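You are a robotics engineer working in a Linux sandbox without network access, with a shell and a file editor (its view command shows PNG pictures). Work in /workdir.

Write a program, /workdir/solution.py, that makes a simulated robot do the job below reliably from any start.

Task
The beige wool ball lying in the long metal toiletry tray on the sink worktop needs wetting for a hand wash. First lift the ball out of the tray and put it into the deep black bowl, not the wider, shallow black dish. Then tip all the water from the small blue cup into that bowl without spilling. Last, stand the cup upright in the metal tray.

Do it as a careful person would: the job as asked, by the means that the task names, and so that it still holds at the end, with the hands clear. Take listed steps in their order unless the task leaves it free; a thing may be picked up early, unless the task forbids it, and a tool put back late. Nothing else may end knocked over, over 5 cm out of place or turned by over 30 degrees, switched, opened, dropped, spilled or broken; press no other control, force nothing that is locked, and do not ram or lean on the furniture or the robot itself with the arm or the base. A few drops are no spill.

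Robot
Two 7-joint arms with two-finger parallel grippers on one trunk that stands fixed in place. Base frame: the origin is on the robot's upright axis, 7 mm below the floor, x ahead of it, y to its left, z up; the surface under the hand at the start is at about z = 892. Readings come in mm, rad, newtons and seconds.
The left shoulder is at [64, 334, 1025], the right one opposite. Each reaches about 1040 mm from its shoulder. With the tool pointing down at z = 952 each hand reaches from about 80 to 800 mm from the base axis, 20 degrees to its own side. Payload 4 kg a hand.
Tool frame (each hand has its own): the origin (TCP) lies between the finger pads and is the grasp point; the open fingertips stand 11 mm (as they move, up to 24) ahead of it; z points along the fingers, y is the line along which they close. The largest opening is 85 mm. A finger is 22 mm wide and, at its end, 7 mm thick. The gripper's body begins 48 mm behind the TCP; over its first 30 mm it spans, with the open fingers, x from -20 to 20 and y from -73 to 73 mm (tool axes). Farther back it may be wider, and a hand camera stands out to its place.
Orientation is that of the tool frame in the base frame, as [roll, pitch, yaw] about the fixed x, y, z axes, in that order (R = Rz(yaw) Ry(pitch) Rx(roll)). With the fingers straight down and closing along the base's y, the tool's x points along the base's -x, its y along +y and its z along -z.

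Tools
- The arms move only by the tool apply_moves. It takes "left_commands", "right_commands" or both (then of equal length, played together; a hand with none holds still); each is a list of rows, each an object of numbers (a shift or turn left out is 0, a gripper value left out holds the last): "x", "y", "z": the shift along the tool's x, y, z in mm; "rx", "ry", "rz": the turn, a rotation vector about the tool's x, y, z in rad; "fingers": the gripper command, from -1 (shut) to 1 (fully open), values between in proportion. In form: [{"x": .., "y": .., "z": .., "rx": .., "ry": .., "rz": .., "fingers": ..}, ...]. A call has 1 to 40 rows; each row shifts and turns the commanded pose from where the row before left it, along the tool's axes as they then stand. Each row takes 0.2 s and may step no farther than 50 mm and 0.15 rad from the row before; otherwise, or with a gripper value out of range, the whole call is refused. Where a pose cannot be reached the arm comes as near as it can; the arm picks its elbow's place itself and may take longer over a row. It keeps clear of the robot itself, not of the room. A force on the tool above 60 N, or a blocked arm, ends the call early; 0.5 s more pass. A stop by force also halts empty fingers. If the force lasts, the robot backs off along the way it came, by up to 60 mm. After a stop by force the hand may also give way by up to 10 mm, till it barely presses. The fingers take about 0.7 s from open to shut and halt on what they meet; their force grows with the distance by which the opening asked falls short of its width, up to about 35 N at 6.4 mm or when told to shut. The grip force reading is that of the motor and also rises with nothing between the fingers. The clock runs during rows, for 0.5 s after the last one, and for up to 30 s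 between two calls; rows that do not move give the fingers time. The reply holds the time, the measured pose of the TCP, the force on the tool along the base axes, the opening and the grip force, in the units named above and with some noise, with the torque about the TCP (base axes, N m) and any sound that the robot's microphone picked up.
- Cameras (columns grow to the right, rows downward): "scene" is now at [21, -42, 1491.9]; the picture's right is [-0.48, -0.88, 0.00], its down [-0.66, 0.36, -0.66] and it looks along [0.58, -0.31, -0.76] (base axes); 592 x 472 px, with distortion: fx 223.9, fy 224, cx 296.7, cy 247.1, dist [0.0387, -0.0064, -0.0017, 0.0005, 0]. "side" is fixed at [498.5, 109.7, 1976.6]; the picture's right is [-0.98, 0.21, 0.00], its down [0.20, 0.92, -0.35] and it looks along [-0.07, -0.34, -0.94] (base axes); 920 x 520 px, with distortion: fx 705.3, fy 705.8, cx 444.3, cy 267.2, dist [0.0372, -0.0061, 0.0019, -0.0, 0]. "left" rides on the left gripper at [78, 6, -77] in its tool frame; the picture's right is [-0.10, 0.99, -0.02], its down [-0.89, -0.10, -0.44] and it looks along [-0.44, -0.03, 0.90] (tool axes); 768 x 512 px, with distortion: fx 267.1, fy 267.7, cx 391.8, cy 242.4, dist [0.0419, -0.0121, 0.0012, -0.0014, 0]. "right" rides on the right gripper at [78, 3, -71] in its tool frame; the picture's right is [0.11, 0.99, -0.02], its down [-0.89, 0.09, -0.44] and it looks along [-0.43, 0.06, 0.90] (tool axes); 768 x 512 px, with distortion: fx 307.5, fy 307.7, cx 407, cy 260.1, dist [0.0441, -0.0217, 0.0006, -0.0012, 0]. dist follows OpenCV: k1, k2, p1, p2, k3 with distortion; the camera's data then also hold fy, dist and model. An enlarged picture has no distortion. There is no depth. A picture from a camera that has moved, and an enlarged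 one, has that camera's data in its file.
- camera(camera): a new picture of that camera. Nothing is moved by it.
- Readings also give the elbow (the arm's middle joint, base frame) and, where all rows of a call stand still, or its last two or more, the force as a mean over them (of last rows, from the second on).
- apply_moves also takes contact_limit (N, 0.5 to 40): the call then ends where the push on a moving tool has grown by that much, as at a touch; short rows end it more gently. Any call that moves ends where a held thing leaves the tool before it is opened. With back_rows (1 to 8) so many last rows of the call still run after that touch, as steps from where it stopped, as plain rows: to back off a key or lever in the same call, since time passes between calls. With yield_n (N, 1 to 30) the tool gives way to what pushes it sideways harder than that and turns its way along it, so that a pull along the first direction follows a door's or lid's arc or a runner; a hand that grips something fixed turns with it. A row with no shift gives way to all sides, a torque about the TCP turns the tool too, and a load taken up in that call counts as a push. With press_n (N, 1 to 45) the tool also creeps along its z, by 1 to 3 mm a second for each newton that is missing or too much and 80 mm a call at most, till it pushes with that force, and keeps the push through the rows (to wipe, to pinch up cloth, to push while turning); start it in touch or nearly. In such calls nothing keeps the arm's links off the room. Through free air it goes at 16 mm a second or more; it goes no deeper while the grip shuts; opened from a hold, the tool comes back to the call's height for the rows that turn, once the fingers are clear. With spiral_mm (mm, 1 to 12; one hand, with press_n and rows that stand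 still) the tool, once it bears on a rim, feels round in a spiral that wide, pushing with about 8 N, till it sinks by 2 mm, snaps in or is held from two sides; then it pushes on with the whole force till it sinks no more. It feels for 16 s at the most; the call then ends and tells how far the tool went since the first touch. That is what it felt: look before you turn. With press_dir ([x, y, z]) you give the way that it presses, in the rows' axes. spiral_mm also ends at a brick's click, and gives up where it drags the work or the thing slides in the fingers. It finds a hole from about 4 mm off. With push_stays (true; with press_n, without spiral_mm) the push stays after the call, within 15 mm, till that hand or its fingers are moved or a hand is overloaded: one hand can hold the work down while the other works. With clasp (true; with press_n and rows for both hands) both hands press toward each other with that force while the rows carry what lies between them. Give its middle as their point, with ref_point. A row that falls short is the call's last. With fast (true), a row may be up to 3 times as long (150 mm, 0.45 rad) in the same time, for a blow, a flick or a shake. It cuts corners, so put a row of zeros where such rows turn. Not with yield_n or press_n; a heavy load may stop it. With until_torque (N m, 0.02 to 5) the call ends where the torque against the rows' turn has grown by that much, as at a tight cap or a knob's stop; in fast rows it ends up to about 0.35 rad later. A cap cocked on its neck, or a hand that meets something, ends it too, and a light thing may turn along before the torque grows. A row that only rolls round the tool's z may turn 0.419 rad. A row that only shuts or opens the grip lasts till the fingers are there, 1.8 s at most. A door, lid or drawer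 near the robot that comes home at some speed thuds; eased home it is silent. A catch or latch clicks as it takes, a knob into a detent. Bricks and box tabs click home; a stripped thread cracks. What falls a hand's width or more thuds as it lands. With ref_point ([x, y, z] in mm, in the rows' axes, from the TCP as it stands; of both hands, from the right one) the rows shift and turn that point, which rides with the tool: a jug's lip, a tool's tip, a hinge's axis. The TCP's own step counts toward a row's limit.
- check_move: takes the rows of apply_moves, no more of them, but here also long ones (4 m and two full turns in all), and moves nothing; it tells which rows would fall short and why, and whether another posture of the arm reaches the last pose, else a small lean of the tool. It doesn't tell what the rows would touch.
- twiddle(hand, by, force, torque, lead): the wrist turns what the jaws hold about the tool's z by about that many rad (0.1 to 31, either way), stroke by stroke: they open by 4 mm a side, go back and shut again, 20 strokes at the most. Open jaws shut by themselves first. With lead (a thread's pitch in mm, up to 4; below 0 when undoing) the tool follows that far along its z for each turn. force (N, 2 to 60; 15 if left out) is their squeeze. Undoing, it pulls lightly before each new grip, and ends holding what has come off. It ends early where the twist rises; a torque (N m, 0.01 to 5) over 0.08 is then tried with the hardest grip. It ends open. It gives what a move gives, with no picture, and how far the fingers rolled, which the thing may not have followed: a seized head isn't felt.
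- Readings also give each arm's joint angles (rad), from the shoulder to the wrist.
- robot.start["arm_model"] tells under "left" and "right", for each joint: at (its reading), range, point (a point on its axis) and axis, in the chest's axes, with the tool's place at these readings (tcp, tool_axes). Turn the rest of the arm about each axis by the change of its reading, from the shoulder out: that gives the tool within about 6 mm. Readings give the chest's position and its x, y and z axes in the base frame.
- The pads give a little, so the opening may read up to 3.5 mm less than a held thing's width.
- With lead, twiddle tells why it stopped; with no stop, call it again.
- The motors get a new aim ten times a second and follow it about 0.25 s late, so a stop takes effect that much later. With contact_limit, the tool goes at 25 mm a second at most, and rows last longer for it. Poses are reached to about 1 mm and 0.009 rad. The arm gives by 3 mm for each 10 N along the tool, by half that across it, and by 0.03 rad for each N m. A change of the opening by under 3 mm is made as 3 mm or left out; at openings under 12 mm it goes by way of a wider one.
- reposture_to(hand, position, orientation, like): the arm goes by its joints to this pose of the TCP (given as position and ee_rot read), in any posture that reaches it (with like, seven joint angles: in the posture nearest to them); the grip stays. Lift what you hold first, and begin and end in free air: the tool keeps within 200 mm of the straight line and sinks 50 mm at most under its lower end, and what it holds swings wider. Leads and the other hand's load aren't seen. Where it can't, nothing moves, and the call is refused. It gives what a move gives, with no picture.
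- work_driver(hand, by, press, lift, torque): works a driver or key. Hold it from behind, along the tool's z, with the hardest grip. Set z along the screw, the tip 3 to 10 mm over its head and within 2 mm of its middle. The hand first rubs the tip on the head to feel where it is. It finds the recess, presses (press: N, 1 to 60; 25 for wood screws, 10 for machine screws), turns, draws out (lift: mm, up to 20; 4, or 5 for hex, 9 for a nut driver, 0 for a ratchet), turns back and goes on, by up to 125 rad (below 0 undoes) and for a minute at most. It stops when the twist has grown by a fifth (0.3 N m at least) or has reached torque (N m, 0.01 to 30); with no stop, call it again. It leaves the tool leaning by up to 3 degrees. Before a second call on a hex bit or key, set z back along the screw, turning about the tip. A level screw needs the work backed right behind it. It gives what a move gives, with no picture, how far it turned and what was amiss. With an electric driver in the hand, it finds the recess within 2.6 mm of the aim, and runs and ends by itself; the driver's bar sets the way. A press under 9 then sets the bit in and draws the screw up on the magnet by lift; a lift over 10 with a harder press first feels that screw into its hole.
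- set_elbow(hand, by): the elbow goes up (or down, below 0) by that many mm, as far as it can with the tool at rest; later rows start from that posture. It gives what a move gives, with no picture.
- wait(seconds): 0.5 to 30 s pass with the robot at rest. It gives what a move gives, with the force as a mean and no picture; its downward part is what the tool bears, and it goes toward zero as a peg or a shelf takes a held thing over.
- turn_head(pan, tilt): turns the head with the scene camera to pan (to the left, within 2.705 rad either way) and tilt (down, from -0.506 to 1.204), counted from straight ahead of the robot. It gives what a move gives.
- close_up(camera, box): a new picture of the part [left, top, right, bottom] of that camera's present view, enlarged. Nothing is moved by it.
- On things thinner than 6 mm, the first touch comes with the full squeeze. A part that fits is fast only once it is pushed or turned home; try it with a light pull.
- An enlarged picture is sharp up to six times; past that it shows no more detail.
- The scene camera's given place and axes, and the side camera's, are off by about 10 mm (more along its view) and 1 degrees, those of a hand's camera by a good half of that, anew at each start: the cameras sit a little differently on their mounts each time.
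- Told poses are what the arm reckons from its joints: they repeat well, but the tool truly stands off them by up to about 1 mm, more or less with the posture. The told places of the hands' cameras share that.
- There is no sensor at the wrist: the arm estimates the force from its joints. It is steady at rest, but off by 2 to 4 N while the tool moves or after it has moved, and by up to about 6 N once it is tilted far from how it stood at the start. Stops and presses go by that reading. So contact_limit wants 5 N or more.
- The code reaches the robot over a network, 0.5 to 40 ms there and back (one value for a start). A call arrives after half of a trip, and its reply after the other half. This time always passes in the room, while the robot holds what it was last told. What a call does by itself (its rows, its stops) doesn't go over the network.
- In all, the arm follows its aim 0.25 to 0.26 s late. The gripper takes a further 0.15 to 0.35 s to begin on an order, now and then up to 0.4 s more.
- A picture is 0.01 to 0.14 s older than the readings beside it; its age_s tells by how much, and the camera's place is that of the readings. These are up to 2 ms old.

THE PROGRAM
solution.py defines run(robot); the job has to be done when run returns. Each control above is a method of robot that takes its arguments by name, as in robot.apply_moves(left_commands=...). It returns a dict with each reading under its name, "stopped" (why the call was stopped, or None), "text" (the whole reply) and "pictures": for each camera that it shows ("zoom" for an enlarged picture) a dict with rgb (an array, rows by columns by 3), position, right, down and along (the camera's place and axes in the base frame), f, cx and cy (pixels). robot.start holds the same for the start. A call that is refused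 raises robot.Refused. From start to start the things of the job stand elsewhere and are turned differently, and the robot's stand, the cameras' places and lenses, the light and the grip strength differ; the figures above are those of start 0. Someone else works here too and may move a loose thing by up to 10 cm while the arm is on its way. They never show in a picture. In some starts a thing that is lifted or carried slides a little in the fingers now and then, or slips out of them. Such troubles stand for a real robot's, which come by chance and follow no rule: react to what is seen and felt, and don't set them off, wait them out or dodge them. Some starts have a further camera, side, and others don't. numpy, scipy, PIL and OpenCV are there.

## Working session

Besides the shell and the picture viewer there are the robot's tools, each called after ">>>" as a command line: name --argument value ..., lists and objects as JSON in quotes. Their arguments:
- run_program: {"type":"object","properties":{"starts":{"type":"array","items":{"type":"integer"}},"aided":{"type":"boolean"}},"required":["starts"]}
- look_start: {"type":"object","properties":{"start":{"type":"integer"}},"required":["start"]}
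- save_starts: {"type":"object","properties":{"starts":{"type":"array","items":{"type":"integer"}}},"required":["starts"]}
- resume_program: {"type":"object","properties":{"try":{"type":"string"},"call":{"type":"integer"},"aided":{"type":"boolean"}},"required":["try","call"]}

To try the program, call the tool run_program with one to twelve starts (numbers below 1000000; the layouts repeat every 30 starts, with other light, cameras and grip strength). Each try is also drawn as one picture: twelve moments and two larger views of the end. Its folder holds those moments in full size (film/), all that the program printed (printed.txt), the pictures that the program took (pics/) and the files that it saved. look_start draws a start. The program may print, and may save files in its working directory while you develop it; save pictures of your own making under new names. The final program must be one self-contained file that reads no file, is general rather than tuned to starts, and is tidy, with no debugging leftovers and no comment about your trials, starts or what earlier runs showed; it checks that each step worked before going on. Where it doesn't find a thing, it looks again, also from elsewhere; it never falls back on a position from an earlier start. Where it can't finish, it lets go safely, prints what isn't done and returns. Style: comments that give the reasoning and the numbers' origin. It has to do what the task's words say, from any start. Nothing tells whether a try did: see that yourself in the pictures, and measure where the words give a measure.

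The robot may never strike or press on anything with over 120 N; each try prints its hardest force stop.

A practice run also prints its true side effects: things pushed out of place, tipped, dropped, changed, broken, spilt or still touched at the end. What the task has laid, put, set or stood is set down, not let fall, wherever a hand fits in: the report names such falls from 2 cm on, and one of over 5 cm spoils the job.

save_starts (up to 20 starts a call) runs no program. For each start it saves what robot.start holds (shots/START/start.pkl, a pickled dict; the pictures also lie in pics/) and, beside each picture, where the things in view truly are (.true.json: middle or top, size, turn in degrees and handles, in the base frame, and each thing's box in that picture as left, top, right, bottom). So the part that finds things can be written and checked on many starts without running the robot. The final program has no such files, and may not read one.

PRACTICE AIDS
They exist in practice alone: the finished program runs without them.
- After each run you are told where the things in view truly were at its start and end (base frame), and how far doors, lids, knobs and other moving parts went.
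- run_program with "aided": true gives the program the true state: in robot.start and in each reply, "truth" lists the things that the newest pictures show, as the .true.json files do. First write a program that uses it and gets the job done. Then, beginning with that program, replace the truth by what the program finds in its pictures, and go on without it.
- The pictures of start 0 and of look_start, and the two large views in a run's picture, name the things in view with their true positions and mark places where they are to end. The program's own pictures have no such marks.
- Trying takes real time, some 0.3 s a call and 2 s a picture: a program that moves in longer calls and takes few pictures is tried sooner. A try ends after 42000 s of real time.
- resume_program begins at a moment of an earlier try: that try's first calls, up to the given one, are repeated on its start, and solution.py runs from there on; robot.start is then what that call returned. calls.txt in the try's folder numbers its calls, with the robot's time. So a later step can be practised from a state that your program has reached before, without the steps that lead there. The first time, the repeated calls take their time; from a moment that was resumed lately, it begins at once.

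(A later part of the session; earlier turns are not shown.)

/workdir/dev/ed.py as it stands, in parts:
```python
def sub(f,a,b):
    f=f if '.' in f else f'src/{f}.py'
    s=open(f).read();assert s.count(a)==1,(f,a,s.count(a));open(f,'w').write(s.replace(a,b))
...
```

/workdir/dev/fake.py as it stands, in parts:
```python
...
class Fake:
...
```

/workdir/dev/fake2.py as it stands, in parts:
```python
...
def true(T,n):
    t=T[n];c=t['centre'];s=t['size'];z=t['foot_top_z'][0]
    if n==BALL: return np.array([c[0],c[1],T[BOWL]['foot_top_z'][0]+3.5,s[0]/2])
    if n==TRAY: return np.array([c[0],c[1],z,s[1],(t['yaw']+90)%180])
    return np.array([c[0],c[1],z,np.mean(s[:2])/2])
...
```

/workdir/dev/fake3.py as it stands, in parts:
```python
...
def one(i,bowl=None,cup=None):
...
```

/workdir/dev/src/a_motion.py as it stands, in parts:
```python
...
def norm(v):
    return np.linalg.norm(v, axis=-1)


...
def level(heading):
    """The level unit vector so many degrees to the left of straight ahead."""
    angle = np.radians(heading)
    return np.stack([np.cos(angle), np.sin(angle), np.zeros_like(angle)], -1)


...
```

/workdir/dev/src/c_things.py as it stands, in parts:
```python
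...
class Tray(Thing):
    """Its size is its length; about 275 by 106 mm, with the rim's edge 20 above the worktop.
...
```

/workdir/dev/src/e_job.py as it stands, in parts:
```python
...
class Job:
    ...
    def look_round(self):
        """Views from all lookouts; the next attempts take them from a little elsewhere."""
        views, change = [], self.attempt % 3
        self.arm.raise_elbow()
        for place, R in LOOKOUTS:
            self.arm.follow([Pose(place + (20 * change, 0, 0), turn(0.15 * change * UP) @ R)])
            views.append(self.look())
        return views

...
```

```bash
cd /workdir/dev; cat src/a_motion.py src/b_sight.py
```

```text
"""Wets the wool ball: ball into the deep bowl, the cup's water after it, the cup into the tray.

The right hand does the job and its camera does all the seeing. Things are found by fitting their
outlines to pictures from several sides, and are looked for again just before the hand gets to
them. Lengths are in mm in the base frame; headings and tilts are in degrees.
"""
import itertools
from collections import namedtuple
from contextlib import suppress

import cv2
import numpy as np
from scipy.ndimage import map_coordinates, maximum_filter
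from scipy.spatial.transform import Rotation

UP = np.array([0.0, 0.0, 1.0])
OPEN = 85.0  # the largest opening of the fingers
FLOOR = 3.5  # the floors of tray and bowl lie so far above the worktop
STEP = 10.0  # between the places at which a thing is sought
MOVED = 120  # the reach of that search, since someone may move a thing by 10 cm
STANDING = (STEP, STEP, 0, 0, 5)  # the slack in x, y, z, size and heading of a known thing
BONUS = 0.15  # to the score of a thing where it is expected, since it may be partly hidden there
NEAR_REACHES = (32, 16, 8, 4, 3)  # pixels in which the held cup's edge is sought; 3 are 1 mm
LOOSE = 10.0  # so much wider than a thing the fingers open to let it go
CUP_TILT = 55  # flat enough to pour by rolling the wrist, steep enough to keep it off the worktop
CUP_SQUEEZE = 9.0  # the fingers reach their full force at 6.4 mm
GENTLE = 15  # mm a row (75 mm/s) with a full cup, so that the water doesn't slop

Pose = namedtuple("Pose", "p R")  # place of the TCP; the tool's axes as columns


class Trouble(Exception):
    """A step did not work; the message says what was seen or felt."""


# ---------------------------------------------------------------- geometry

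def norm(v):
    return np.linalg.norm(v, axis=-1)


def unit(v):
    v = np.asarray(v, float)
    return v / np.maximum(norm(v), 1e-9)[..., None]


def turn(rotation_vector):
    return Rotation.from_rotvec(rotation_vector).as_matrix()


def turn_of(matrix):
    return Rotation.from_matrix(matrix).as_rotvec()


def level(heading):
    """The level unit vector so many degrees to the left of straight ahead."""
    angle = np.radians(heading)
    return np.stack([np.cos(angle), np.sin(angle), np.zeros_like(angle)], -1)


def heading_of(v):
    return np.degrees(np.arctan2(v[1], v[0]))


def at_height(p, z):
    return np.array([p[0], p[1], z])


def aim(heading, tilt):
    """Tool axes with the fingers swung from straight down by `tilt` degrees toward `heading`.

    They close along a level line, and the hand's camera is on the upper side.
    """
    s, c = np.sin(np.radians(tilt)), np.cos(np.radians(tilt))
    x, z = c * level(heading) + s * UP, s * level(heading) - c * UP
    return np.column_stack([x, np.cross(z, x), z])


def shifted(pose, back=0.0, up=0.0):
    """The pose drawn back along its fingers and raised."""
    return Pose(pose.p - back * pose.R[:, 2] + up * UP, pose.R)


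def between(a, b, share):
    return Pose(a.p + share * (b.p - a.p), a.R @ turn(share * turn_of(a.R.T @ b.R)))


def span(a, b):
    """The size of a move in mm; a turn counts with a row's limits, 50 mm to 0.15 rad."""
    return max(norm(b.p - a.p), norm(turn_of(a.R.T @ b.R)) * 50 / 0.15)


def off_line(points, corners):
    """Distance of points from the line that runs straight from corner to corner."""
    distances = []
    for start, way in zip(corners, np.diff(corners, axis=0)):
        share = np.clip((points - start) @ way / (way @ way), 0, 1)
        distances.append(norm(points - start - share[..., None] * way))
    return np.min(distances, 0)


# ---------------------------------------------------------------- the arm

# The open hand as spheres (x, y, z, radius) in the tool frame, from the gripper's data and from
# its outline as the other hand's camera shows it. On both sides: the fingertip's corners, pad,
# knuckle, links, palm, the block under the base and the housing on the wrist. On the axis: base
# and wrist. Last, the hand's camera.
HAND = np.array(
    [(x, side * y, z, r) for side in (-1, 1) for x, y, z, r in (
        (-6, 46, 9, 7), (6, 46, 9, 7), (0, 46, -12, 12), (0, 59, -40, 14), (0, 59, -62, 13),
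        (0, 57, -85, 13), (0, 30, -62, 20), (-45, 8, -96, 14), (-45, 8, -112, 14),
        (60, 28, -157, 21))]
    + [(0, 0, z, 40) for z in range(-125, -320, -38)] + [(82, 0, -96, 26)], float)


def hand_spheres(opening):
    """The hand's spheres with the fingers (all that is ahead of the palm) at this opening."""
    spheres = HAND.copy()
    spheres[:, 1] -= np.sign(HAND[:, 1]) * (HAND[:, 2] > -48) * (OPEN - opening) / 2
    return spheres


class Arm:
    """One arm: its kinematics, a chooser of safe paths, and checked moves."""

    def __init__(self, robot, hand, reply):
        self.robot, self.hand, self.reply = robot, hand, reply
        model = robot.start["arm_model"][hand]
        chest, axes = np.array(robot.start["chest position"]), np.array(robot.start["chest axes"])
        self.q0 = np.array(model["at"])
        self.low, self.high = np.array(model["range"]).T
        self.points = chest + np.array(model["point"]) @ axes
        self.axes = unit(np.array(model["axis"]) @ axes)
        self.tool = Pose(chest + np.array(model["tcp"]) @ axes,
                         (np.array(model["tool_axes"]) @ axes).T)

    def reading(self, name):
        return np.array(self.reply[f"{self.hand}_{name}"], float)

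    @property
    def pose(self):
        return Pose(self.reading("position"),
                    Rotation.from_euler("xyz", self.reading("ee_rot")).as_matrix())

    @property
    def grips(self):
        return self.reading("finger_force") > 1  # empty fingers read 0.1 N, the soft ball 4

    def forward(self, q):
        """Tool poses, joint places and joint axes for rows of joint angles."""
        R, shift = np.tile(np.eye(3), (len(q), 1, 1)), np.zeros((len(q), 3))
        places, axes = [], []
        for point, axis, angle in zip(self.points, self.axes, (q - self.q0).T):
            places.append(R @ point + shift)
            axes.append(R @ axis)
            R = R @ turn(angle[:, None] * axis)
            shift = places[-1] - R @ point
        tool = Pose(R @ self.tool.p + shift, R @ self.tool.R)
        return tool, np.stack(places, 1), np.stack(axes, 1)

    def inverse(self, q, goal, rounds):
        """Joint angles for the goal with the least change from q, which is how the arm moves."""
        lever = 300.0  # mm from wrist to TCP: makes shifts and turns comparable
        for _ in range(rounds):
            tool, places, axes = self.forward(q)
            miss = np.hstack([(goal.p - tool.p) / lever, turn_of(goal.R @ tool.R.swapaxes(1, 2))])
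            J = np.concatenate([np.cross(axes, tool.p[:, None] - places) / lever, axes], 2)
            step = J @ np.linalg.solve(J.swapaxes(1, 2) @ J + 1e-4 * np.eye(6), miss[..., None])
            step = step[..., 0] / np.maximum(1, np.abs(step).max(1) / 0.3)
            q = np.clip(q + step, self.low, self.high)
        return q

    def rate(self, paths, obstacles, opening):
        """Cost of each path (equally many poses, from where the hand is); inf if it won't do.

        The arm is led along them in thought. Nearness to an obstacle or to a joint's end costs,
        and so does travel of the joints, which shoots up where the wrist is nearly straight.
        An obstacle is a pair: its distance from given points, and the room wanted round it.
        """
        q = np.tile(self.reading("joint angles"), (len(paths), 1))
        paths = [[self.pose] + list(path) for path in paths]
        room = np.full((len(obstacles), len(q)), np.inf)
        play, miss, travel = np.full(len(q), np.inf), np.zeros(len(q)), np.zeros(len(q))
        along = np.linspace(0, 1, 7)[:, None]
        hand = hand_spheres(opening)
        radii = np.r_[hand[:, 3], [50] * 2 * len(along)]  # the links are under 100 mm thick
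        for k in range(1, len(paths[0])):
            a, b = (Pose(*map(np.array, zip(*(path[i] for path in paths)))) for i in (k - 1, k))
            swing = turn_of(a.R.swapaxes(1, 2) @ b.R)
            steps = int(max(span(path[k - 1], path[k]) for path in paths) / 25) + 1
            for share in np.arange(1, steps + 1) / steps:
                goal = Pose(a.p + share * (b.p - a.p), a.R @ turn(share * swing))
                before, q = q, self.inverse(q, goal, 2)
                tool, places, _ = self.forward(q)
                spheres = np.hstack(
                    [tool.p[:, None] + hand[:, :3] @ tool.R.swapaxes(1, 2)]
                    + [places[:, [j]] * (1 - along) + places[:, [j + 2]] * along for j in (1, 3)])
                for i, (distance, _) in enumerate(obstacles):
                    room[i] = np.minimum(room[i], (distance(spheres) - radii).min(1))
                play = np.minimum(play, np.minimum(q - self.low, self.high - q).min(1))
                miss = np.maximum(miss, norm(tool.p - goal.p))
                travel += norm(q - before)
        wanted = np.array([[wanted] for _, wanted in obstacles])
        cost = (16 * (np.maximum(0, 1 - room / wanted) ** 2).sum(0)
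                + 8 * np.maximum(0, 1 - play / 0.25) ** 2 + 0.2 * travel)
        self.debug = room, play, miss, travel  #DEV
        return np.where((miss < 3) & (room.min(0) > 0), cost, np.inf)

    def choose(self, options, obstacles, opening=OPEN):
        """The best path of options (extra cost, path)."""
        extra, paths = zip(*options)
        cost = self.rate(paths, obstacles, opening) + extra
        if not np.isfinite(cost.min()):
            raise Trouble("there is no clear way for the arm")
        i = int(np.argmin(cost)); z = paths[i][min(4, len(paths[i]) - 1)].R[:, 2]  #DEV
        dev(f"  plan: #{i} of {np.isfinite(cost).sum()}/{len(cost)} cost {cost[i]:.1f} head {heading_of(z):.0f} tilt {np.degrees(np.arccos(-z[2])):.0f} room", self.debug[0][:, i].round(), "play %.2f miss %.1f travel %.1f" % tuple(d[i] for d in self.debug[1:]))  #DEV
        return paths[int(np.argmin(cost))]

    def rows(self, rows, **options):
        self.reply = self.robot.apply_moves(**{f"{self.hand}_commands": rows}, **options)
        return self.reply["stopped"]

    def follow(self, path, pace=40.0, touch=None):
        """Moves through the poses at up to `pace` mm a row, easing in and out.

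        With `touch` (N) the move may end at a contact, and tells whether it did.
        """
        path = [self.pose] + list(path)
        marks = np.cumsum([0] + [span(a, b) + 1e-6 for a, b in zip(path, path[1:])])
        # The speed grows over the first three rows and fades over the last three.
        count = int(marks[-1] / pace) + 4
        speeds = np.minimum(np.minimum(np.arange(count), np.arange(count)[::-1]) + 0.5, 3)
        stations = np.interp(np.cumsum(speeds) / speeds.sum() * marks[-1], marks, range(len(path)))
        rows, last = [], path[0]
        for station in stations:
            k = min(int(station), len(path) - 2)
            pose = between(path[k], path[k + 1], station - k)
            step = np.r_[last.R.T @ (pose.p - last.p), turn_of(last.R.T @ pose.R)]
            rows.append(dict(zip(("x", "y", "z", "rx", "ry", "rz"), step.tolist())))
            last = pose
        options = {"contact_limit": touch} if touch else {}
        for first in range(0, len(rows), 40):  # a call takes 40 rows at most
            stopped = self.rows(rows[first:first + 40], **options)
            if stopped and touch:
                return True
            if stopped:
                raise Trouble(f"a move was stopped: {stopped}")
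        if span(self.pose, path[-1]) > 15:
            raise Trouble("the arm fell short of its aim")
        return False

    def fingers(self, opening):
        """Drives the fingers to an opening in mm; the still row lets them settle."""
        # Nearly open is made fully open, since a later change by under 3 mm might be left out.
        command = 1.0 if opening > OPEN - 4 else float(2 * opening / OPEN - 1)
        self.rows([{"fingers": command}] * 2)

    def raise_elbow(self):
        """Moves of the hand let the elbow drift sideways; this puts it back on top."""
        self.reply = self.robot.set_elbow(hand=self.hand, by=300)

    def reposture(self, pose):
        """Goes to the pose by the joints, into the posture with elbow up and wrist bent down."""
        swing = np.radians(heading_of(pose.p - 300 * pose.R[:, 2] - self.points[1]))
        seed = np.array([[swing * np.sign(self.axes[0, 2]), 0.3, 0, 1.5, 0, 1.2, 0]])
        self.reply = self.robot.reposture_to(
            hand=self.hand, position=pose.p.tolist(),
            orientation=Rotation.from_matrix(pose.R).as_euler("xyz").tolist(),
            like=self.inverse(seed, pose, 40)[0].tolist())
        if self.reply["stopped"]:
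            raise Trouble(f"a move was stopped: {self.reply['stopped']}")



# ---------------------------------------------------------------- seeing

class View:
    """A picture of the hand's camera, as maps in which each thing stands out from its ground.

    The maps are made of logarithms, so their steps don't depend on exposure or colour cast.
    `blind` lists spheres in the tool frame that block the view: the fingers and their load.
    """

    def __init__(self, picture, tool, mount, blind=()):
        self.tool, self.mount = tool, mount
        self.told = Pose(np.array(picture["position"]),
                         np.column_stack([picture[axis] for axis in ("right", "down", "along")]))
        self.focal = np.array([picture["f"], picture.get("fy", picture["f"])])
        self.middle = np.array([picture["cx"], picture["cy"]])
        self.lens = np.array(picture.get("dist", np.zeros(5)))
        # Adding 12 grey levels keeps the grain of black things small.
        logs = np.log(cv2.GaussianBlur(picture["rgb"].astype(np.float32), (0, 0), 1.0) + 12)
        self.whole = logs.mean(2)
        for *centre, radius in blind:
            edge = self.project(horizon(tool.p + tool.R @ centre, radius, self.eye.p, 24))
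            cv2.fillConvexPoly(logs, np.int32(edge[np.isfinite(edge[:, 0])]), (np.nan,) * 3)
        light, warm = logs.mean(2), logs[..., 0] - logs[..., 2]
        # Most of what is bright is the cream of worktop and sink. The ball is up to 0.3 warmer
        # than that, the yellow toiletries far more, so warmth beyond 0.3 counts against beige.
        warm -= np.median(warm[light > np.nanmedian(light)])
        beige = light + np.minimum(warm, 0.9 - 2 * warm)
        self.maps = {"dark": -light, "blue": -warm, "beige": beige}

    @property
    def eye(self):
        """Where the camera truly is: the told place, shifted and turned by its mount's error."""
        return Pose(self.told.p + self.told.R @ self.mount[:3], self.told.R @ turn(self.mount[3:]))

    def project(self, points):
        """Pixels of points, by OpenCV's lens model; NaN for those beside or behind the camera."""
        eye = self.eye
        x, y, z = np.moveaxis((points - eye.p) @ eye.R, -1, 0)
        z = np.where(z > 0.45 * np.hypot(x, y), z, np.nan)
        x, y = x / z, y / z
        k1, k2, p1, p2, k3 = self.lens
        r = x * x + y * y
        stretch = 1 + r * (k1 + r * (k2 + r * k3)) + 2 * (p1 * y + p2 * x)
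        return np.stack([x * stretch + p2 * r, y * stretch + p1 * r], -1) * self.focal + self.middle


def circle(count):
    return level(np.arange(count) * 360 / count)


def horizon(centre, radius, eye, count):
    """The outline of spheres as seen from the eye, anticlockwise."""
    radius = np.asarray(radius)[..., None]
    toward, share = unit(eye - centre), np.minimum(radius / norm(eye - centre)[..., None], 1)
    across = unit(np.cross(toward, (1, 0, 0))) * radius * np.sqrt(1 - share ** 2)
    axes = np.stack([across, np.cross(toward, across)], -2)
    return (centre + radius * share * toward)[..., None, :] + circle(count)[:, :2] @ axes


def read(image, pixels):
    """The map's values at these pixels; NaN where it shows nothing."""
    places = np.nan_to_num([pixels[..., 1], pixels[..., 0]], nan=-9)
    return map_coordinates(image, places, order=1, cval=np.nan)


def outward(pixels):
    """The normals of an outline that runs anticlockwise in the picture."""
    return unit(np.gradient(pixels, axis=-2))[..., ::-1] * (-1, 1)


def fall(image, pixels, reach, shift=0):
    """By how much the map falls outward across outlines (moved out by `shift`) within a reach."""
    normals = outward(pixels)
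    return (read(image, pixels + (shift - reach) * normals)
            - read(image, pixels + (shift + reach) * normals))


def fit(outlines, start, slack, reaches=(8, 5, 3, 2)):
    """Changes numbers till the outlines that they give lie on edges of the pictures.

    outlines(numbers) lists (map, pixels, full contrast); slack is how far each number may be
    off. Each round seeks the steepest fall of the map across the outline, within a reach in
    pixels; faint edges and those that disagree with the rest count little.
    """
    def traced(change):
        return np.vstack([pixels for _, pixels, _ in outlines(start + slack * change)])

    change, units = np.zeros(len(start)), np.eye(len(start))
    for reach in reaches:
        ticks = np.linspace(-reach, reach, 21)
        gaps, trust, normals = [], [], []
        for image, pixels, full in outlines(start + slack * change):
            normals.append(outward(pixels))
            falls = fall(image, pixels, 1.5, ticks[:, None, None])
            gaps.append(ticks[falls.argmax(0)])
            trust.append(np.clip(2 * np.nan_to_num(falls.max(0)) / full, 0, 1) ** 2)
        gaps, trust, normals = map(np.concatenate, (gaps, trust, normals))
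        nudged = np.array([traced(change + 0.01 * one) for one in units])
        slopes = np.nan_to_num(((nudged - traced(change)) * normals).sum(2) / 0.01)
        step = np.zeros(len(start))
        for spread in np.linspace(1, 0.25, 8) * reach:
            weighed = slopes * trust / (1 + ((gaps - step @ slopes) / spread) ** 2)
            step = np.linalg.solve(weighed @ slopes.T + units, weighed @ gaps - change)
        change += step
    return start + slack * change


def grid(*axes):
    """All combinations of the axes' values, one in each row."""
    return np.stack(np.meshgrid(*axes, indexing="ij"), -1).reshape(-1, len(axes))


def around(middle, reach):
    return middle + np.arange(-reach, reach + 1, STEP)
```

```bash
cd /workdir/dev; cat src/c_things.py src/d_scene.py; cat fake3.py
```

```text
# ---------------------------------------------------------------- the things

class Thing:
    """A thing of the job, known by its outline, with the views that show it where it now is.

    Its numbers are x, y and z of its foot and its size; its other measures are given as shares of
    that size. A kind of thing names the MAP on which it is higher than its ground, the step that
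    counts as FULL contrast there, and the score above which it is CLEAR: about midway between
    those of the thing itself and of look-alikes.
    """

    RAISED = 0.0  # of its foot above the worktop

    def __init__(self, numbers, views):
        self.numbers, self.views = numbers, list(views)

    @property
    def foot(self):
        return self.numbers[:3].copy()

    @property
    def size(self):
        return self.numbers[3]

    @property
    def height(self):
        return self.HEIGHT * self.size

    @property
    def centre(self):
        return self.foot + self.height / 2 * UP

    @property
    def score(self):
        return self.scores(self.numbers[None], self.views)[0]

    def checked(self, bonus=0.0):
        if self.score + bonus < self.CLEAR:
            raise Trouble(f"the {self.NAME} is not to be seen")
        return self

    @classmethod
    def trace(cls, numbers, view, count=64):
        return view.maps[cls.MAP], view.project(cls.outline(numbers, view.eye.p, count)), cls.FULL

    @classmethod
    def edges(cls, candidates, view, blur):
        """The contrast at each point of the candidates' outlines, if they may be `blur` mm off."""
        image, pixels, _ = cls.trace(candidates, view, 24 if blur else 64)
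        reach = 2 + blur * view.focal[0] / norm(candidates[:, :3] - view.eye.p)
        return fall(image, pixels, reach[:, None, None])

    @classmethod
    def scores(cls, candidates, views, blur=0):
        """The share of each candidate's outline that shows; a few hidden parts don't count."""
        edges = np.hstack([cls.edges(candidates, view, blur) for view in views])
        count = np.maximum(np.isfinite(edges).sum(1), 0.7 * edges.shape[1] / np.sqrt(len(views)))
        return np.nansum(np.clip(edges / cls.FULL, 0, 1), 1) / count

    @classmethod
    def fitted(cls, views, start, slack, **options):
        return cls(fit(lambda numbers: [cls.trace(numbers, view) for view in views],
                       start, slack[:len(start)], **options), views)

    @classmethod
    def find(cls, views, candidates, slack):
        """Fits the five most promising candidates to the views, and gives the best."""
        scores = np.concatenate([cls.scores(candidates[first:first + 5000], views, STEP / 2)
                                 for first in range(0, len(candidates), 5000)])
        fits = []
        for _ in range(5):
            start = candidates[scores.argmax()]
            scores[norm(candidates[:, :2] - start[:2]) < 1.5 * STEP] = -1
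            fits.append(cls.fitted(views, start, slack))
        cls.last = np.array([f.score for f in fits]), np.array([f.numbers for f in fits])  #DEV
        return max(fits, key=lambda thing: thing.score)


class Cup(Thing):
    """Its size is the rim's radius; about 68 mm across at the rim, 64 at the base and 30 high."""

    NAME, MAP, FULL, CLEAR = "cup", "blue", 0.5, 0.6
    HEIGHT, BASE = 0.89, 0.94

    @classmethod
    def outline(cls, numbers, eye, count):
        foot, size, out = numbers[..., None, :3], numbers[..., None, 3:], circle(count)
        rim, base = foot + size * (out + cls.HEIGHT * UP), foot + size * cls.BASE * out
        facing = ((eye - rim) * (cls.HEIGHT * out - (1 - cls.BASE) * UP)).sum(-1) > 0
        return np.where(facing[..., None], base, rim)  # the wall shows where it faces the eye

    def bareness(self, view):
        """Water looks grey, the bare floor deep blue and darker: this is then some 0.7 higher."""
        def ring(name, share):
            points = self.foot + share * (self.size * circle(48) + self.height * UP)
            return np.nanmedian(read(view.maps[name], view.project(points)))

        return ring("blue", 0.45) + ring("dark", 0.45) - ring("dark", 0.94)


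class Bowl(Thing):
    """Its size is the rim's radius; about 180 mm across and 83 high, unlike the shallow dish.

    The outline is the rim alone, since the glossy outside mirrors the bright worktop.
    """

    NAME, MAP, FULL, CLEAR = "bowl", "dark", 0.6, 0.35
    HEIGHT = 0.92
    # The inside from the middle to the rim's outer edge: radius and height.
    PROFILE = np.array(
        [(0, 0.05), (0.5, 0.05), (0.72, 0.2), (0.87, 0.5), (0.97, HEIGHT), (1.03, HEIGHT)])

    @classmethod
    def outline(cls, numbers, eye, count):
        return numbers[..., None, :3] + numbers[..., None, 3:] * (circle(count) + cls.HEIGHT * UP)

    @property
    def mouth(self):
        return self.foot + self.height * UP

    def distance(self, points):
        offsets = points - self.foot
        section = np.stack([norm(offsets[..., :2]), offsets[..., 2]], -1)
        return off_line(section, self.size * self.PROFILE)

    def holds(self, thing):
        return norm((thing.foot - self.foot)[:2]) < 0.7 * self.size


class Ball(Thing):
    """Its size is its radius; it is about as wide as the cup, and a little flat where it lies."""

    NAME, MAP, FULL, CLEAR = "ball", "beige", 0.2, 0.5
    HEIGHT, RAISED = 1.94, FLOOR

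    @classmethod
    def outline(cls, numbers, eye, count):
        centre = numbers[..., :3] + cls.HEIGHT / 2 * numbers[..., 3:] * UP
        return horizon(centre, numbers[..., 3], eye, count)

    @classmethod
    def edges(cls, candidates, view, blur):
        """On the bare worktop its edge is faint, but it is sharp, and the wool inside is even."""
        if blur:
            return super().edges(candidates, view, blur)
        image, pixels, _ = cls.trace(candidates, view)
        return 3 * (fall(image, pixels, 2) - np.abs(fall(image, pixels, 2, -4)))


class Tray(Thing):
    """Its size is its length; about 275 by 106 mm, with the rim's edge 20 above the worktop.

    It lies along the wall. Toiletries stand in its right half; a fifth number is the heading
    toward the left, free end.
    """

    NAME, MAP, FULL, CLEAR = "tray", "dark", 0.5, 0.5
    WIDTH, HEIGHT = 0.387, 0.075

    @classmethod
    def outline(cls, numbers, eye, count):
        """The rim round the free part, with less of the front, which mirrors the worktop."""
        corners = np.array([(-0.4, -1), (1, -1), (1, 1), (0.2, 1)]) * (0.5, cls.WIDTH / 2)
        shares = (np.arange(count)[:, None] + 0.5) * 3 / count
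        along, across = (np.interp(shares, range(4), values) for values in corners.T)
        foot, size, heading = numbers[..., None, :3], numbers[..., None, 3:4], numbers[..., 4:]
        rim = along * level(heading) + across * level(heading + 90) + cls.HEIGHT * UP
        return foot + size * rim

    @classmethod
    def edges(cls, candidates, view, blur):
        """Its polished rim is both dark and bright, so the contrast is always taken well apart.

        The long sides alone would fit anywhere along it, so they count only with the free end.
        """
        edges = super().edges(candidates, view, STEP / 2)
        free_end = np.nan_to_num(np.split(edges, 3, axis=1)[1])
        return np.minimum(edges, 2 * np.median(free_end, 1, keepdims=True))

    @property
    def axes(self):
        """Toward the free end and away from the wall, as columns."""
        return level(self.numbers[4] + np.array([0, 90])).T

    def holds(self, cup):
        room = self.size / 2 * np.array([1, self.WIDTH]) - cup.BASE * cup.size
        return all(np.abs((cup.foot - self.foot) @ self.axes) < room)


def fingertips():
    """The outlines of the open pads in the tool frame, where the camera sees past them.

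    From the gripper's data: 22 mm wide, 11 ahead of the TCP; the upper corner is chamfered.
    """
    corners = np.array([(-11, 0, -20), (-11, 0, 11), (8.3, 0, 11), (8.3, 6, 11)]) + (0, OPEN / 2, 0)
    line = np.vstack([np.linspace(a, b, count, endpoint=False)
                      for a, b, count in zip(corners, corners[1:], (24, 16, 12))])
    return np.array([line * (1, -1, 1), line[::-1]])


class Scene:
    """What the right hand's camera has shown of the worktop and the things on it."""

    def __init__(self):
        self.mount = np.zeros(6)  # the camera's shift and turn on its bracket; all views share it
        self.fingers = self.top = self.cup = self.bowl = self.ball = self.tray = self.cord = None
        self.earlier = []  # things as seen before they were moved: they still tell of the worktop

    def take_in(self, views):
        """Finds everything in views past the open hand from several sides."""
        self.find_fingers(views)
        # Only the cup is blue, so it is sought in all of the right arm's reach and at all heights
        # of a worktop. It tells the others' level and, roughly, their sizes.
        places = np.arange(150, 1050, STEP), np.arange(-550, 100, STEP)
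        cups = grid(*places, np.arange(810, 1050, 15), 35)
        self.cup = Cup.find(views, cups, (STEP, STEP, 20, 3)).checked()
        self.top, size = self.cup.numbers[2:]
        bowls = grid(*places, self.top, size * np.array([2.5, 2.66, 2.8]))
        self.bowl = Bowl.find(views, bowls, (STEP, STEP, 3, 6)).checked()
        balls = grid(*places, self.top + FLOOR, size)
        self.ball = Ball.find(views, balls, (STEP, STEP, 5, 2)).checked()
        self.adjust()
        # The ball lies in the tray's free half, and the last view is the one that faces it.
        (x, y, _), length = self.ball.foot, 8.17 * self.cup.size
        trays = grid(around(x, 50), around(y - length / 4, 60), self.top, length, range(65, 116, 5))
        self.tray = Tray.find(views[-1:], trays, STANDING).checked()
        self.cord = self.find_cord(views)

    def find_fingers(self, views):
        """The fingers show how far the camera is off its told place: by up to some 20 mm."""
        view = views[0]
        dark = -np.max([view.whole for view in views], 0)  # only they are dark in every view
        tips = view.tool.p + fingertips() @ view.tool.R.T
        self.mount[:] = 0
        shifts = grid(np.arange(-12, 13, 1.5), np.arange(-12, 13, 1.5), np.arange(-27, 28, 3))
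        pixels = view.project(tips - (shifts @ view.told.R.T)[:, None, None])
        contrast = np.minimum(np.nan_to_num(fall(dark, pixels, 3)), 0.8).mean(2)
        best = contrast.sum(1).argmax()
        dev("fingers", contrast[best], shifts[best])  #DEV
        if contrast[best].min() < 0.35:  # half of what a finger has against the worktop
            raise Trouble("the fingers don't stand out in the pictures")
        self.mount[:3] = shifts[best]
        self.fingers = lambda: [(dark, pixels, 0.5) for pixels in view.project(tips)]

    def find_cord(self, views):
        """Points of the hair dryer's cord, which rises from the worktop's front right corner.

        It is the sagging line that is thin and dark in all views, sought coarsely and then ever
        more finely round the best ones. Its numbers are its x and y at 200 mm above the worktop,
        their change over the next 200 mm, and its bend.
        """
        def points(lines, heights):
            powers = (heights[:, None] / 200 - 1) ** np.arange(3)
            places = powers @ lines.reshape(-1, 3, 2) @ np.eye(2, 3)
            return places + (self.top + heights[:, None]) * UP

        thin = [np.minimum(cv2.morphologyEx(view.whole, cv2.MORPH_BLACKHAT, np.ones((13, 13))), 0.5)
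                * np.isfinite(view.maps["dark"]) for view in views]
        lines = grid(range(300, 640, 12), range(-520, -200, 12), range(140, 200, 12),
                     range(-80, 10, 12), -18, 0)
        for blur, step in ((7, 4), (3, 2), (3, 2), (1, 1), (1, 0)):  # in pixels and in mm
            along = points(lines, np.linspace(30, 400, 24))
            scores = sum(np.nansum(read(maximum_filter(image, blur), view.project(along)), 1)
                         for image, view in zip(thin, views))
            best = lines[np.argsort(-scores)[:50]]
            lines = (best[:, None] + step * grid(*[(-1, 0, 1)] * 5, 0)).reshape(-1, 6)
        dev("cord", best[0], scores.max())  #DEV
        return points(best, np.linspace(0, 500, 6))[0]

    def adjust(self):
        """Fits the camera's mount, the worktop's height and the round things to all views."""
        things = self.earlier + [self.cup, self.bowl, self.ball]

        def outlines(numbers):
            self.mount[:], self.top = numbers[:6], numbers[6]
            traces = self.fingers()
            for thing, (x, y, size) in zip(things, numbers[7:].reshape(-1, 3)):
                thing.numbers = np.array([x, y, self.top + thing.RAISED, size])
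                traces += [thing.trace(thing.numbers, view) for view in thing.views]
            return traces

        start = np.hstack([self.mount, self.top] + [thing.numbers[[0, 1, 3]] for thing in things])
        slack = [4, 4, 4, 0.008, 0.008, 0.008, 10] + [5, 5, 2] * len(things)
        outlines(fit(outlines, start, slack, (5, 3, 2, 2)))

    def displace(self, thing, foot):
        """Notes that a thing is no longer where its views show it."""
        if thing.views and thing is not self.tray:
            self.earlier.append(type(thing)(thing.numbers, thing.views))
        thing.numbers, thing.views = np.r_[foot, thing.numbers[3:]], []

    def seek(self, thing, views, reach=MOVED):
        """The best fit of a standing thing: at its last place, unless another is far better."""
        (x, y, _, *shape), z = thing.numbers, self.top + thing.RAISED
        stayed = thing.fitted(views, np.array([x, y, z, *shape]), STANDING)
        moved = thing.find(views, grid(around(x, reach), around(y, reach), z, *shape), STANDING)
        dev(f"  track {thing.NAME} stayed {stayed.score:.2f}", (stayed.numbers - thing.numbers).round(1), f"moved {moved.score:.2f}", (moved.numbers - thing.numbers).round(1), "false %.2f" % max([0] + list(thing.last[0][norm(thing.last[1][:, :2] - stayed.numbers[:2]) > 15])))  #DEV
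        return moved.checked() if moved.score > stayed.score + BONUS else stayed

    def track(self, thing, views, reach=MOVED):
        """Finds a standing thing anew, and fits it to all views that show it where it now is."""
        found = self.seek(thing, views, reach).checked(BONUS)
        if norm(found.foot - thing.foot) > 6:  # more than two sightings of it differ
            self.displace(thing, found.foot)
        thing.views += views
        thing.numbers = thing.fitted(thing.views, found.numbers, STANDING).numbers
from fake2 import *
import fake2
Scene.seek=lambda s,t,v,reach=0:t
Job.insist=lambda s,step:(step(),True)[1]
def one(i,bowl=None,cup=None):
    R=fake2.R=Fake(g,i);LOG.clear();fake2.OUT=OUT=[];g['print']=lambda *a:0
    for n,p in ((BOWL,bowl),(CUP,cup)):
        if p is not None: R.T[n]['centre'][:2]=p
    try: run(R)
    except Trouble as e:
        import traceback
        st=[f.name for f in traceback.extract_tb(e.__traceback__)]
        tb=e.__traceback__
        while tb.tb_next: tb=tb.tb_next
        a=tb.tb_frame.f_locals['self'];room,play,miss,_=a.debug
        k=np.argmax(np.minimum(room.min(0),3-miss))
        OUT.append('FAIL '+[n for n in st if n in('move_ball','pour','stand_cup','step_back')][0]+('.pick' if 'pick_up' in st else '')+f' {room[:,k].round()} m{miss[k]:.0f}')
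    return OUT
if __name__=='__main__':
    i=int(sys.argv[1]);what=sys.argv[2]
    for x in eval(sys.argv[3]):
        for y in eval(sys.argv[4]):
            o=one(i,**{what:(x,y)})
            print(i,what,x,y,o[-1] if 'FAIL' in o[-1] else ' | '.join([o[1],o[3]] if what=='bowl' else [o[2]]),flush=True)
```

```bash
cd /workdir/dev; cat ed.py; cat fake2.py; cat src/z_dev.py; python3 - <<'E'
from ed import *
sub('src/e_job.py',"views, change = [], self.attempt % 3","views, change = [], (0, 1, -1)[self.attempt % 3]")
sub('src/e_job.py',"place + (20 * change, 0, 0)","place + (20 * abs(change), 0, 0)")
E
grep -n "change" src/e_job.py
```

```text
def sub(f,a,b):
    f=f if '.' in f else f'src/{f}.py'
    s=open(f).read();assert s.count(a)==1,(f,a,s.count(a));open(f,'w').write(s.replace(a,b))
def block(f,a,z,b):
    f=f if '.' in f else f'src/{f}.py'
    s=open(f).read();i=s.index(a);j=s.index(z,i);open(f,'w').write(s[:i]+b+s[j:])
from fake import *
src=''.join(open(f'src/{n}.py').read() for n in ('a_motion','b_sight','c_things','d_scene','e_job','z_dev'))
g=make(src);globals().update({k:v for k,v in g.items() if k not in('load','__name__')})
A=g['Arm']
class Arm2(A):
    def __init__(s,r,h,reply=None): A.__init__(s,r,h,reply or r.start)
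    grips=property(lambda s:bool(s.robot.held))
g['Arm']=Arm2
def true(T,n):
    t=T[n];c=t['centre'];s=t['size'];z=t['foot_top_z'][0]
    if n==BALL: return np.array([c[0],c[1],T[BOWL]['foot_top_z'][0]+3.5,s[0]/2])
    if n==TRAY: return np.array([c[0],c[1],z,s[1],(t['yaw']+90)%180])
    return np.array([c[0],c[1],z,np.mean(s[:2])/2])
def take_in(s,v):
    for c in (Cup,Bowl,Ball,Tray): setattr(s,c.NAME,c(true(R.T,NAMES[c.NAME]),[]))
    s.top=s.bowl.foot[2];s.cord=cordcurve(R.T)+(0,CE,0)
def track(s,t,v,reach=0): t.numbers=true(R.T,NAMES[t.NAME])
def check_hold(s):
    if s.load is s.scene.cup: s.looks_of_cup.append(len(s.looks_of_cup));s.load.numbers[:3]=0
Scene.take_in=take_in;Scene.track=track;Scene.adjust=lambda s:0;Job.look=lambda *a,**k:None;Job.check_hold=check_hold
Thing.fitted=classmethod(lambda c,v,n,*a,**k:c(n,[]));Thing.checked=lambda s,b=0:s
_f=A.follow
def follow(s,path,pace=40,touch=None):
    if touch==6: _f(s,[shifted(path[0],up=15)],pace);return True
    return _f(s,path,pace,touch)
A.follow=follow

_c=A.choose
def choose(s,options,obs,opening=85):
    p=_c(s,options,obs,opening)
    if len(obs)>1 and len(p) in (5,6,29):
        s.rate([p],obs+[(lambda q:off_line(q,cordcurve(R.T)),1),(lambda q:np.where((np.arange(q.shape[1])>20)&(q[...,0]>150),q[...,2]-R.T[BOWL]['foot_top_z'][0],1e3),1)],opening);r=s.debug[0][:,0]
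        OUT.append(f"h{heading_of(p[2].R[:,2]):4.0f} n{LOG[-1].split()[3]:>6} b{r[0]:3.0f} t{r[1]:3.0f} c{r[-2]:3.0f} z{r[-1]:3.0f} p{s.debug[1][0]:.2f}"+(str(INFO[tuple(p[4].p)]) if len(p)>20 else ''))
    return p
A.choose=choose
CE=float(os.environ.get('CE',0))
if __name__=='__main__':
    for i in map(int,sys.argv[1:]):
        R=Fake(g,i);LOG.clear();OUT=[];g['print']=lambda *a:a[0].startswith('The job') or OUT.append(a[0]);run(R);print('%3d'%i,' | '.join(OUT))


import pickle, sys, time, traceback
np.set_printoptions(precision=2,suppress=True,linewidth=200)
LOG=[];INFO={};PICS=[];TRUTH={}
NAMES=dict(ball='wool dryer ball',bowl='black bowl',cup='detergent cup',tray='silver tray')
def dev(*a): LOG.append(' '.join(map(str,a)))
_look,_run,_insist,_track,_letgo=Job.look,run,Job.insist,Scene.track,Job.let_go
class Spy:
    def __init__(s,r): s.r=r
    def __getattr__(s,n): return getattr(s.r,n)
    def camera(s,**k):
        s.last=s.r.camera(**k);TRUTH.update({t['name']:t for t in s.last.get('truth',[])});return s.last
def look(self,past_hand=True):
    v=_look(self,past_hand);arm=self.arm;p=dict(self.robot.last['pictures']['right']);p['rgb']=cv2.imencode('.png',p['rgb'])[1]
    names=[f.name for f in traceback.extract_stack()];tag='.'.join(names[len(names)-names[::-1].index('insist'):-1])
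    PICS.append((tag,p,dict(TRUTH),tuple(arm.pose),float(arm.reading('width')),v.mount.copy(),self.load and self.load.size,{n:getattr(self.scene,n) and getattr(self.scene,n).numbers.copy() for n in NAMES}))
    dev(len(PICS)-1,tag,arm.reply['time'],'w',arm.reading('width'),arm.reading('finger_force'),'F',arm.reading('contact_force'),'p',arm.pose.p.round())
    return v
def err(t):
    T=TRUTH.get(NAMES[t.NAME])
    return T and (t.centre-T['centre']).round(1)
def track(self,thing,*a,**k):
    _track(self,thing,*a,**k);LOG[-1]+=f' err {err(thing)}'
def insist(self,step):
    t=time.process_time();ok=_insist(self,step);S=self.scene
    dev('==',step.__name__,ok,'t',self.arm.reply['time'],'cpu %.1f'%(time.process_time()-t),'top',S.top)
    if step.__name__=="survey" and ok and PICS: dev('  ',*[f'{n} {t.numbers.round(1)} {t.score:.2f} {err(t)}' for n in NAMES for t in [getattr(S,n)]])
    return ok
def let_go(self): dev('TROUBLE',sys.exc_info()[1]);_letgo(self)
Job.look,Job.insist,Scene.track,Job.let_go=look,insist,track,let_go
def run(robot):
    try: _run(Spy(robot))
    finally:
        if PICS: pickle.dump(PICS,open('pics.pkl','wb'));open('log.txt','w').write('\n'.join(LOG)+'\n')
275:        views, change = [], (0, 1, -1)[self.attempt % 3]
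278:            self.arm.follow([Pose(place + (20 * abs(change), 0, 0), turn(0.15 * change * UP) @ R)])
```

```bash
cd /workdir/dev; cat fake.py | head -60; nproc; ls /workdir/runs | tail -5; grep -l "moved\|Someone\|someone" /workdir/runs/*/*.txt | head; python3 - <<'E'
from fake2 import *
R=Fake(g,3)
for n,t in R.T.items(): print(n,{k:v for k,v in t.items() if k in('centre','size','yaw')})
E
```

```text
import sys,copy,time
from common import *
def make(src):
    g={};exec(compile(src,'sol','exec'),g);return g
class Fake:
    fake=True
    class Refused(Exception):pass
    def __init__(s,g,i,shift=None):
        s.g=g;st,s.T=load(i);s.start=st;st['truth']=copy.deepcopy(list(s.T.values()));st['pictures']={c:None for c in ('right','left','scene','side')}
        for n,d in (shift or {}).items(): s.T[n]['centre']=list(np.add(s.T[n]['centre'],d))
        s.A={h:g['Arm'](s,h) for h in ('left','right')};s.q={h:np.array([st[h+'_joint angles']]) for h in s.A};s.P={h:s.A[h].pose for h in s.A};s.w=85.;s.t=0;s.held=None
    def reply(s):
        r={'stopped':None,'time':round(s.t,1),'text':''}
        for h,a in s.A.items():
            t=a.forward(s.q[h])[0];r[h+'_position']=t.p[0];r[h+'_ee_rot']=s.g['Rotation'].from_matrix(t.R[0]).as_euler('xyz');r[h+'_joint angles']=s.q[h][0];r[h+'_width']=s.w;r[h+'_finger_force']=0;r[h+'_contact_force']=[0,0,0]
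            s.P[h]=s.g['Pose'](t.p[0],t.R[0])
        if s.held: s.T[s.held[0]]['centre']=list(s.P['right'].p+s.P['right'].R@s.held[1])
        return r
    def apply_moves(s,left_commands=None,right_commands=None,**k):
        h,rows=('left',left_commands) if left_commands else ('right',right_commands)
        P=s.P[h]
        for r in rows:
            P=s.g['Pose'](P.p+P.R@[r.get(a,0) for a in 'xyz'],P.R@s.g['turn']([r.get('r'+a,0) for a in 'xyz']))
            s.q[h]=s.A[h].inverse(s.q[h],P,3);s.t+=.2
            if 'fingers' in r:
                s.w=(r['fingers']+1)*42.5;s.held=None
                for n in ('wool dryer ball','detergent cup'):
                    rel=P.R.T@(s.T[n]['centre']-P.p)
                    if np.linalg.norm(rel)<20 and s.w<s.T[n]['size'][1]:
                        s.held=(n,rel)
                        if 'cup' in n:s.w=s.T[n]['size'][1]
        s.t+=.5
        return s.reply()
    def reposture_to(s,hand,position,orientation,like): s.q[hand]=np.array([like]);return s.reply()
    def set_elbow(s,hand,by):
        a=s.A[hand];q=s.q[hand]
        for k in range(8):
            c=a.inverse(q+np.array([[0,0,d,0,0,0,0] for d in (0,-.15,.15)]),s.P[hand],5);i=a.forward(c)[1][:,3,2].argmax();q=c[[i]]
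            if i==0:break
        s.q[hand]=q;return s.reply()
    def camera(s,camera): return {'truth':copy.deepcopy(list(s.T.values())),'pictures':{camera:None}}
if __name__=='__main__':
    g=make(open('src/a_motion.py').read()+open('src/aided2.py').read())
    for i in map(int,sys.argv[1:]):
        print('== start',i);t=time.time();g['run'](Fake(g,i));print('cpu %.1f'%(time.time()-t))
2
034_start62
034_start64
034_start67
034_start91
034_start93
/workdir/runs/004_start1/printed.txt
/workdir/runs/005_start1/printed.txt
/workdir/runs/009_start0/printed.txt
/workdir/runs/013_start2/printed.txt
/workdir/runs/013_start3/printed.txt
/workdir/runs/013_start4/printed.txt
/workdir/runs/013_start7/printed.txt
/workdir/runs/014_start10/log.txt
/workdir/runs/014_start11/log.txt
/workdir/runs/014_start11/printed.txt
wool dryer ball {'centre': [899.0, -170.0, 988.0], 'size': [71.0, 71.0, 70.0], 'yaw': 29.0}
black bowl {'centre': [539.0, -401.0, 993.0], 'size': [197.0, 187.0, 88.0], 'yaw': 171.0}
detergent cup {'centre': [553.0, -196.0, 965.0], 'size': [74.0, 70.0, 32.0], 'yaw': -2.0}
silver tray {'centre': [901.0, -246.0, 958.0], 'size': [115.0, 297.0, 18.0], 'yaw': -175.0}
hair dryer cord {'centre': [412.0, -377.0, 975.0]}
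hair drawer {'centre': [506.0, -298.0, 814.0]}
hair dryer stand {'centre': [757.0, -343.0, 1242.0], 'size': [172.0, 230.0, 586.0], 'yaw': -175.0}
```

```bash
cd /workdir/runs; ls 027_start*/ | head -20; cat 034_start62/printed.txt; grep -h "track" 02[0-9]_*/log.txt 01[4-9]*/log.txt 030*/log.txt 2>/dev/null | awk '{print}' | python3 -c "
import sys,re
for l in sys.stdin:
    m=re.search(r'track (\w+) stayed ([\d.]+) \[(.*?)\] moved ([\d.]+) \[(.*?)\]',l)
    if m and float(m[4])>float(m[2])+.15: print(l.strip()[:200])
"
```

```text
027_start11/:
calls.txt
film
film.png
log.txt
pics
pics.pkl
printed.txt
solution.py

027_start14/:
calls.txt
film
film.png
log.txt
pics
pics.pkl
printed.txt
solution.py

The job is done.
track ball stayed 0.19 [ 4.7 -3.8 -8.   0. ] moved 1.00 [33.2 -9.5 -8.   0. ] false 1.00 err [-0.3  0.1 -2.3]
track ball stayed 0.26 [-4.2  5.5 -7.3  0. ] moved 1.00 [ 1.3 21.3 -7.3  0. ] false 1.00 err [-1.   0.1 -4.4]
track ball stayed 0.62 [-8.2 12.  -6.5  0. ] moved 0.98 [-9.8 16.6 -6.5  0. ] false 0.38 err [ 0.4  0.1 -3.8]
track cup stayed 0.54 [  -9.1  -18.5 -113.9    0. ] moved 0.88 [ -10.8  -21.7 -113.9    0. ] false 0.14 err [-0.9  0.3 -0.7]
track ball stayed 0.23 [ 4.6 -5.5 -7.1  0. ] moved 1.00 [19.1 -6.8 -7.1  0. ] false 0.38 err [-0.7 -0.1 -2. ]
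track tray stayed 0.34 [-2.1 -3.3  0.6  0.   4.4] moved 0.52 [17.6 -0.5  0.6  0.   2.9] false 0.52 err [ 5.1 -0.3 -0.2]
track ball stayed 0.25 [ 0.9 -4.7 -3.2  0. ] moved 1.00 [-17.2   8.2  -3.2   0. ] false 1.00 err [ 0.   0.  -3.4]
track ball stayed 0.22 [ 6.7 -5.5 -2.3  0. ] moved 0.96 [17.5  0.8 -2.3  0. ] false 0.42 err [-0.6 -0.5 -3. ]
```

View /workdir/start0/pics/000_side.png

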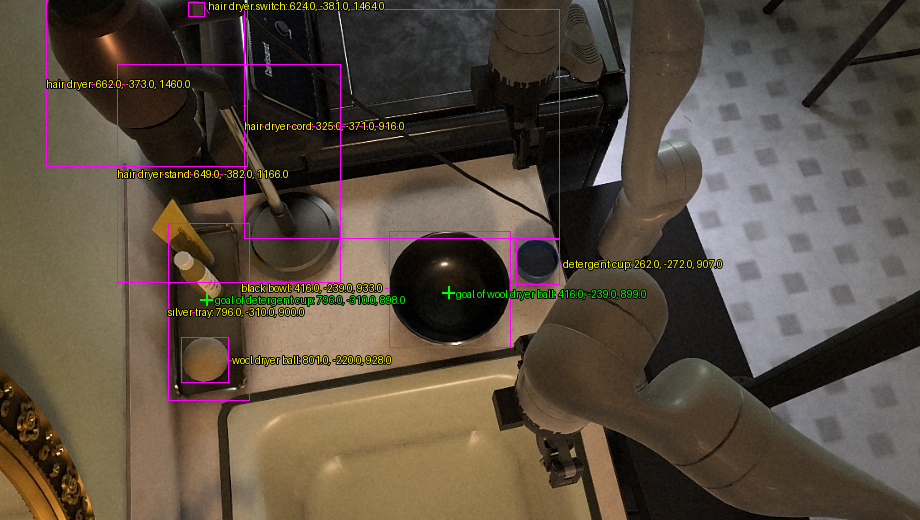

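```bash
cd /workdir/dev; cat > fake4.py <<'E'
from fake3 import *
rng=np.random.default_rng(int(sys.argv[1]))
for i in map(int,sys.argv[2:]):
  for what in ('bowl','cup'):
    T=Fake(g,i).T;b=np.array(T[BOWL]['centre'][:2]);c=np.array(T[CUP]['centre'][:2]);rb=np.mean(T[BOWL]['size'][:2])/2;rc=np.mean(T[CUP]['size'][:2])/2
    tr=Tray(true(T,TRAY),[]);k=tr.size/275
    while 1:
        d=level(rng.uniform(0,360))[:2]*rng.uniform(30,100);p=(b if what=='bowl' else c)+d;r=rb*.5 if what=='bowl' else rc
        u,v=(np.r_[p,0]-tr.foot)@tr.axes/k
        if norm(p-(c if what=='bowl' else b))>rb+rc+5 and -190+r<u<150-r and 190+(rb if what=='bowl' else rc)<v<590-r: break
    o=one(i,**{what:tuple(p)})
    print(i,what,p.round(),'gap %.0f'%(norm(p-(c if what=='bowl' else b))-rb-rc),'cup-bowl',((p-b) if what=='cup' else (c-p)).round(),o[-1] if 'FAIL' in o[-1] else 'ok',flush=True)
E
time (OMP_NUM_THREADS=1 python3 fake4.py 1 $(seq 0 9) > o1.txt 2>&1 & OMP_NUM_THREADS=1 python3 fake4.py 2 $(seq 10 19) > o2.txt 2>&1; wait); cat o1.txt o2.txt
```

```text
0 bowl [ 444. -291.] gap 59 cup-bowl [-182.   19.] ok
0 cup [ 263. -340.] gap 59 cup-bowl [-153. -101.] ok
1 bowl [ 402. -305.] gap 37 cup-bowl [-111.  114.] ok
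1 cup [ 291. -241.] gap 83 cup-bowl [-152.  139.] ok
2 bowl [ 546. -215.] gap 34 cup-bowl [-129.  104.] ok
2 cup [ 357. -170.] gap 107 cup-bowl [-237.   32.] ok
3 bowl [ 506. -392.] gap 70 cup-bowl [ 47. 196.] ok
3 cup [ 496. -266.] gap 10 cup-bowl [-43. 135.] ok
4 bowl [ 412. -301.] gap 27 cup-bowl [-114.   98.] ok
4 cup [ 263. -281.] gap 66 cup-bowl [-189.   -7.] ok
5 bowl [ 522. -220.] gap 54 cup-bowl [-179.   -9.] ok
5 cup [ 338. -199.] gap 53 cup-bowl [-171.   54.] ok
6 bowl [ 600. -376.] gap 171 cup-bowl [-202.  230.] ok
6 cup [ 431. -238.] gap 37 cup-bowl [-144.   95.] ok
7 bowl [ 506. -227.] gap 64 cup-bowl [-185.   11.] ok
7 cup [ 364. -297.] gap 70 cup-bowl [-169.  -87.] ok
8 bowl [ 538. -178.] gap 63 cup-bowl [-191.   54.] ok
8 cup [ 352. -169.] gap 78 cup-bowl [-211.  -31.] ok
9 bowl [ 518. -207.] gap 6 cup-bowl [-140.   37.] ok
9 cup [ 363. -210.] gap 56 cup-bowl [-192.   34.] ok
10 bowl [ 399. -295.] gap 46 cup-bowl [-163.   23.] ok
10 cup [ 250. -306.] gap 39 cup-bowl [-153.   40.] ok
11 bowl [ 447. -341.] gap 101 cup-bowl [-165.  151.] ok
11 cup [ 358. -206.] gap 55 cup-bowl [-154.   87.] ok
12 bowl [ 419. -380.] gap 91 cup-bowl [-138.  177.] ok
12 cup [ 346. -256.] gap 51 cup-bowl [-106.  151.] ok
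13 bowl [ 418. -117.] gap 60 cup-bowl [-146. -112.] ok
13 cup [ 301. -206.] gap 32 cup-bowl [-156.   -3.] ok
14 bowl [ 445. -356.] gap 110 cup-bowl [-177.  153.] ok
14 cup [ 232. -249.] gap 128 cup-bowl [-251.   26.] ok
15 bowl [ 363. -335.] gap 55 cup-bowl [  1. 175.] ok
15 cup [ 403. -206.] gap 5 cup-bowl [-31. 122.] ok
16 bowl [ 567. -325.] gap 110 cup-bowl [-239.   54.] ok
16 cup [ 359. -328.] gap 24 cup-bowl [-151.  -49.] ok
17 bowl [ 477. -320.] gap 53 cup-bowl [-170.   53.] ok
17 cup [ 262. -273.] gap 108 cup-bowl [-234.   -3.] ok
18 bowl [ 530. -372.] gap 98 cup-bowl [-132.  196.] ok
18 cup [ 380. -235.] gap 61 cup-bowl [-124.  156.] ok
19 bowl [ 382. -175.] gap 12 cup-bowl [-90. -97.] FAIL pour.pick [-10. 214. 335.  46. 118. 100.] m0
19 cup [ 255. -248.] gap 80 cup-bowl [-201.   -8.] ok
real	1m6.204s
user	2m2.668s
sys	0m1.601s
```

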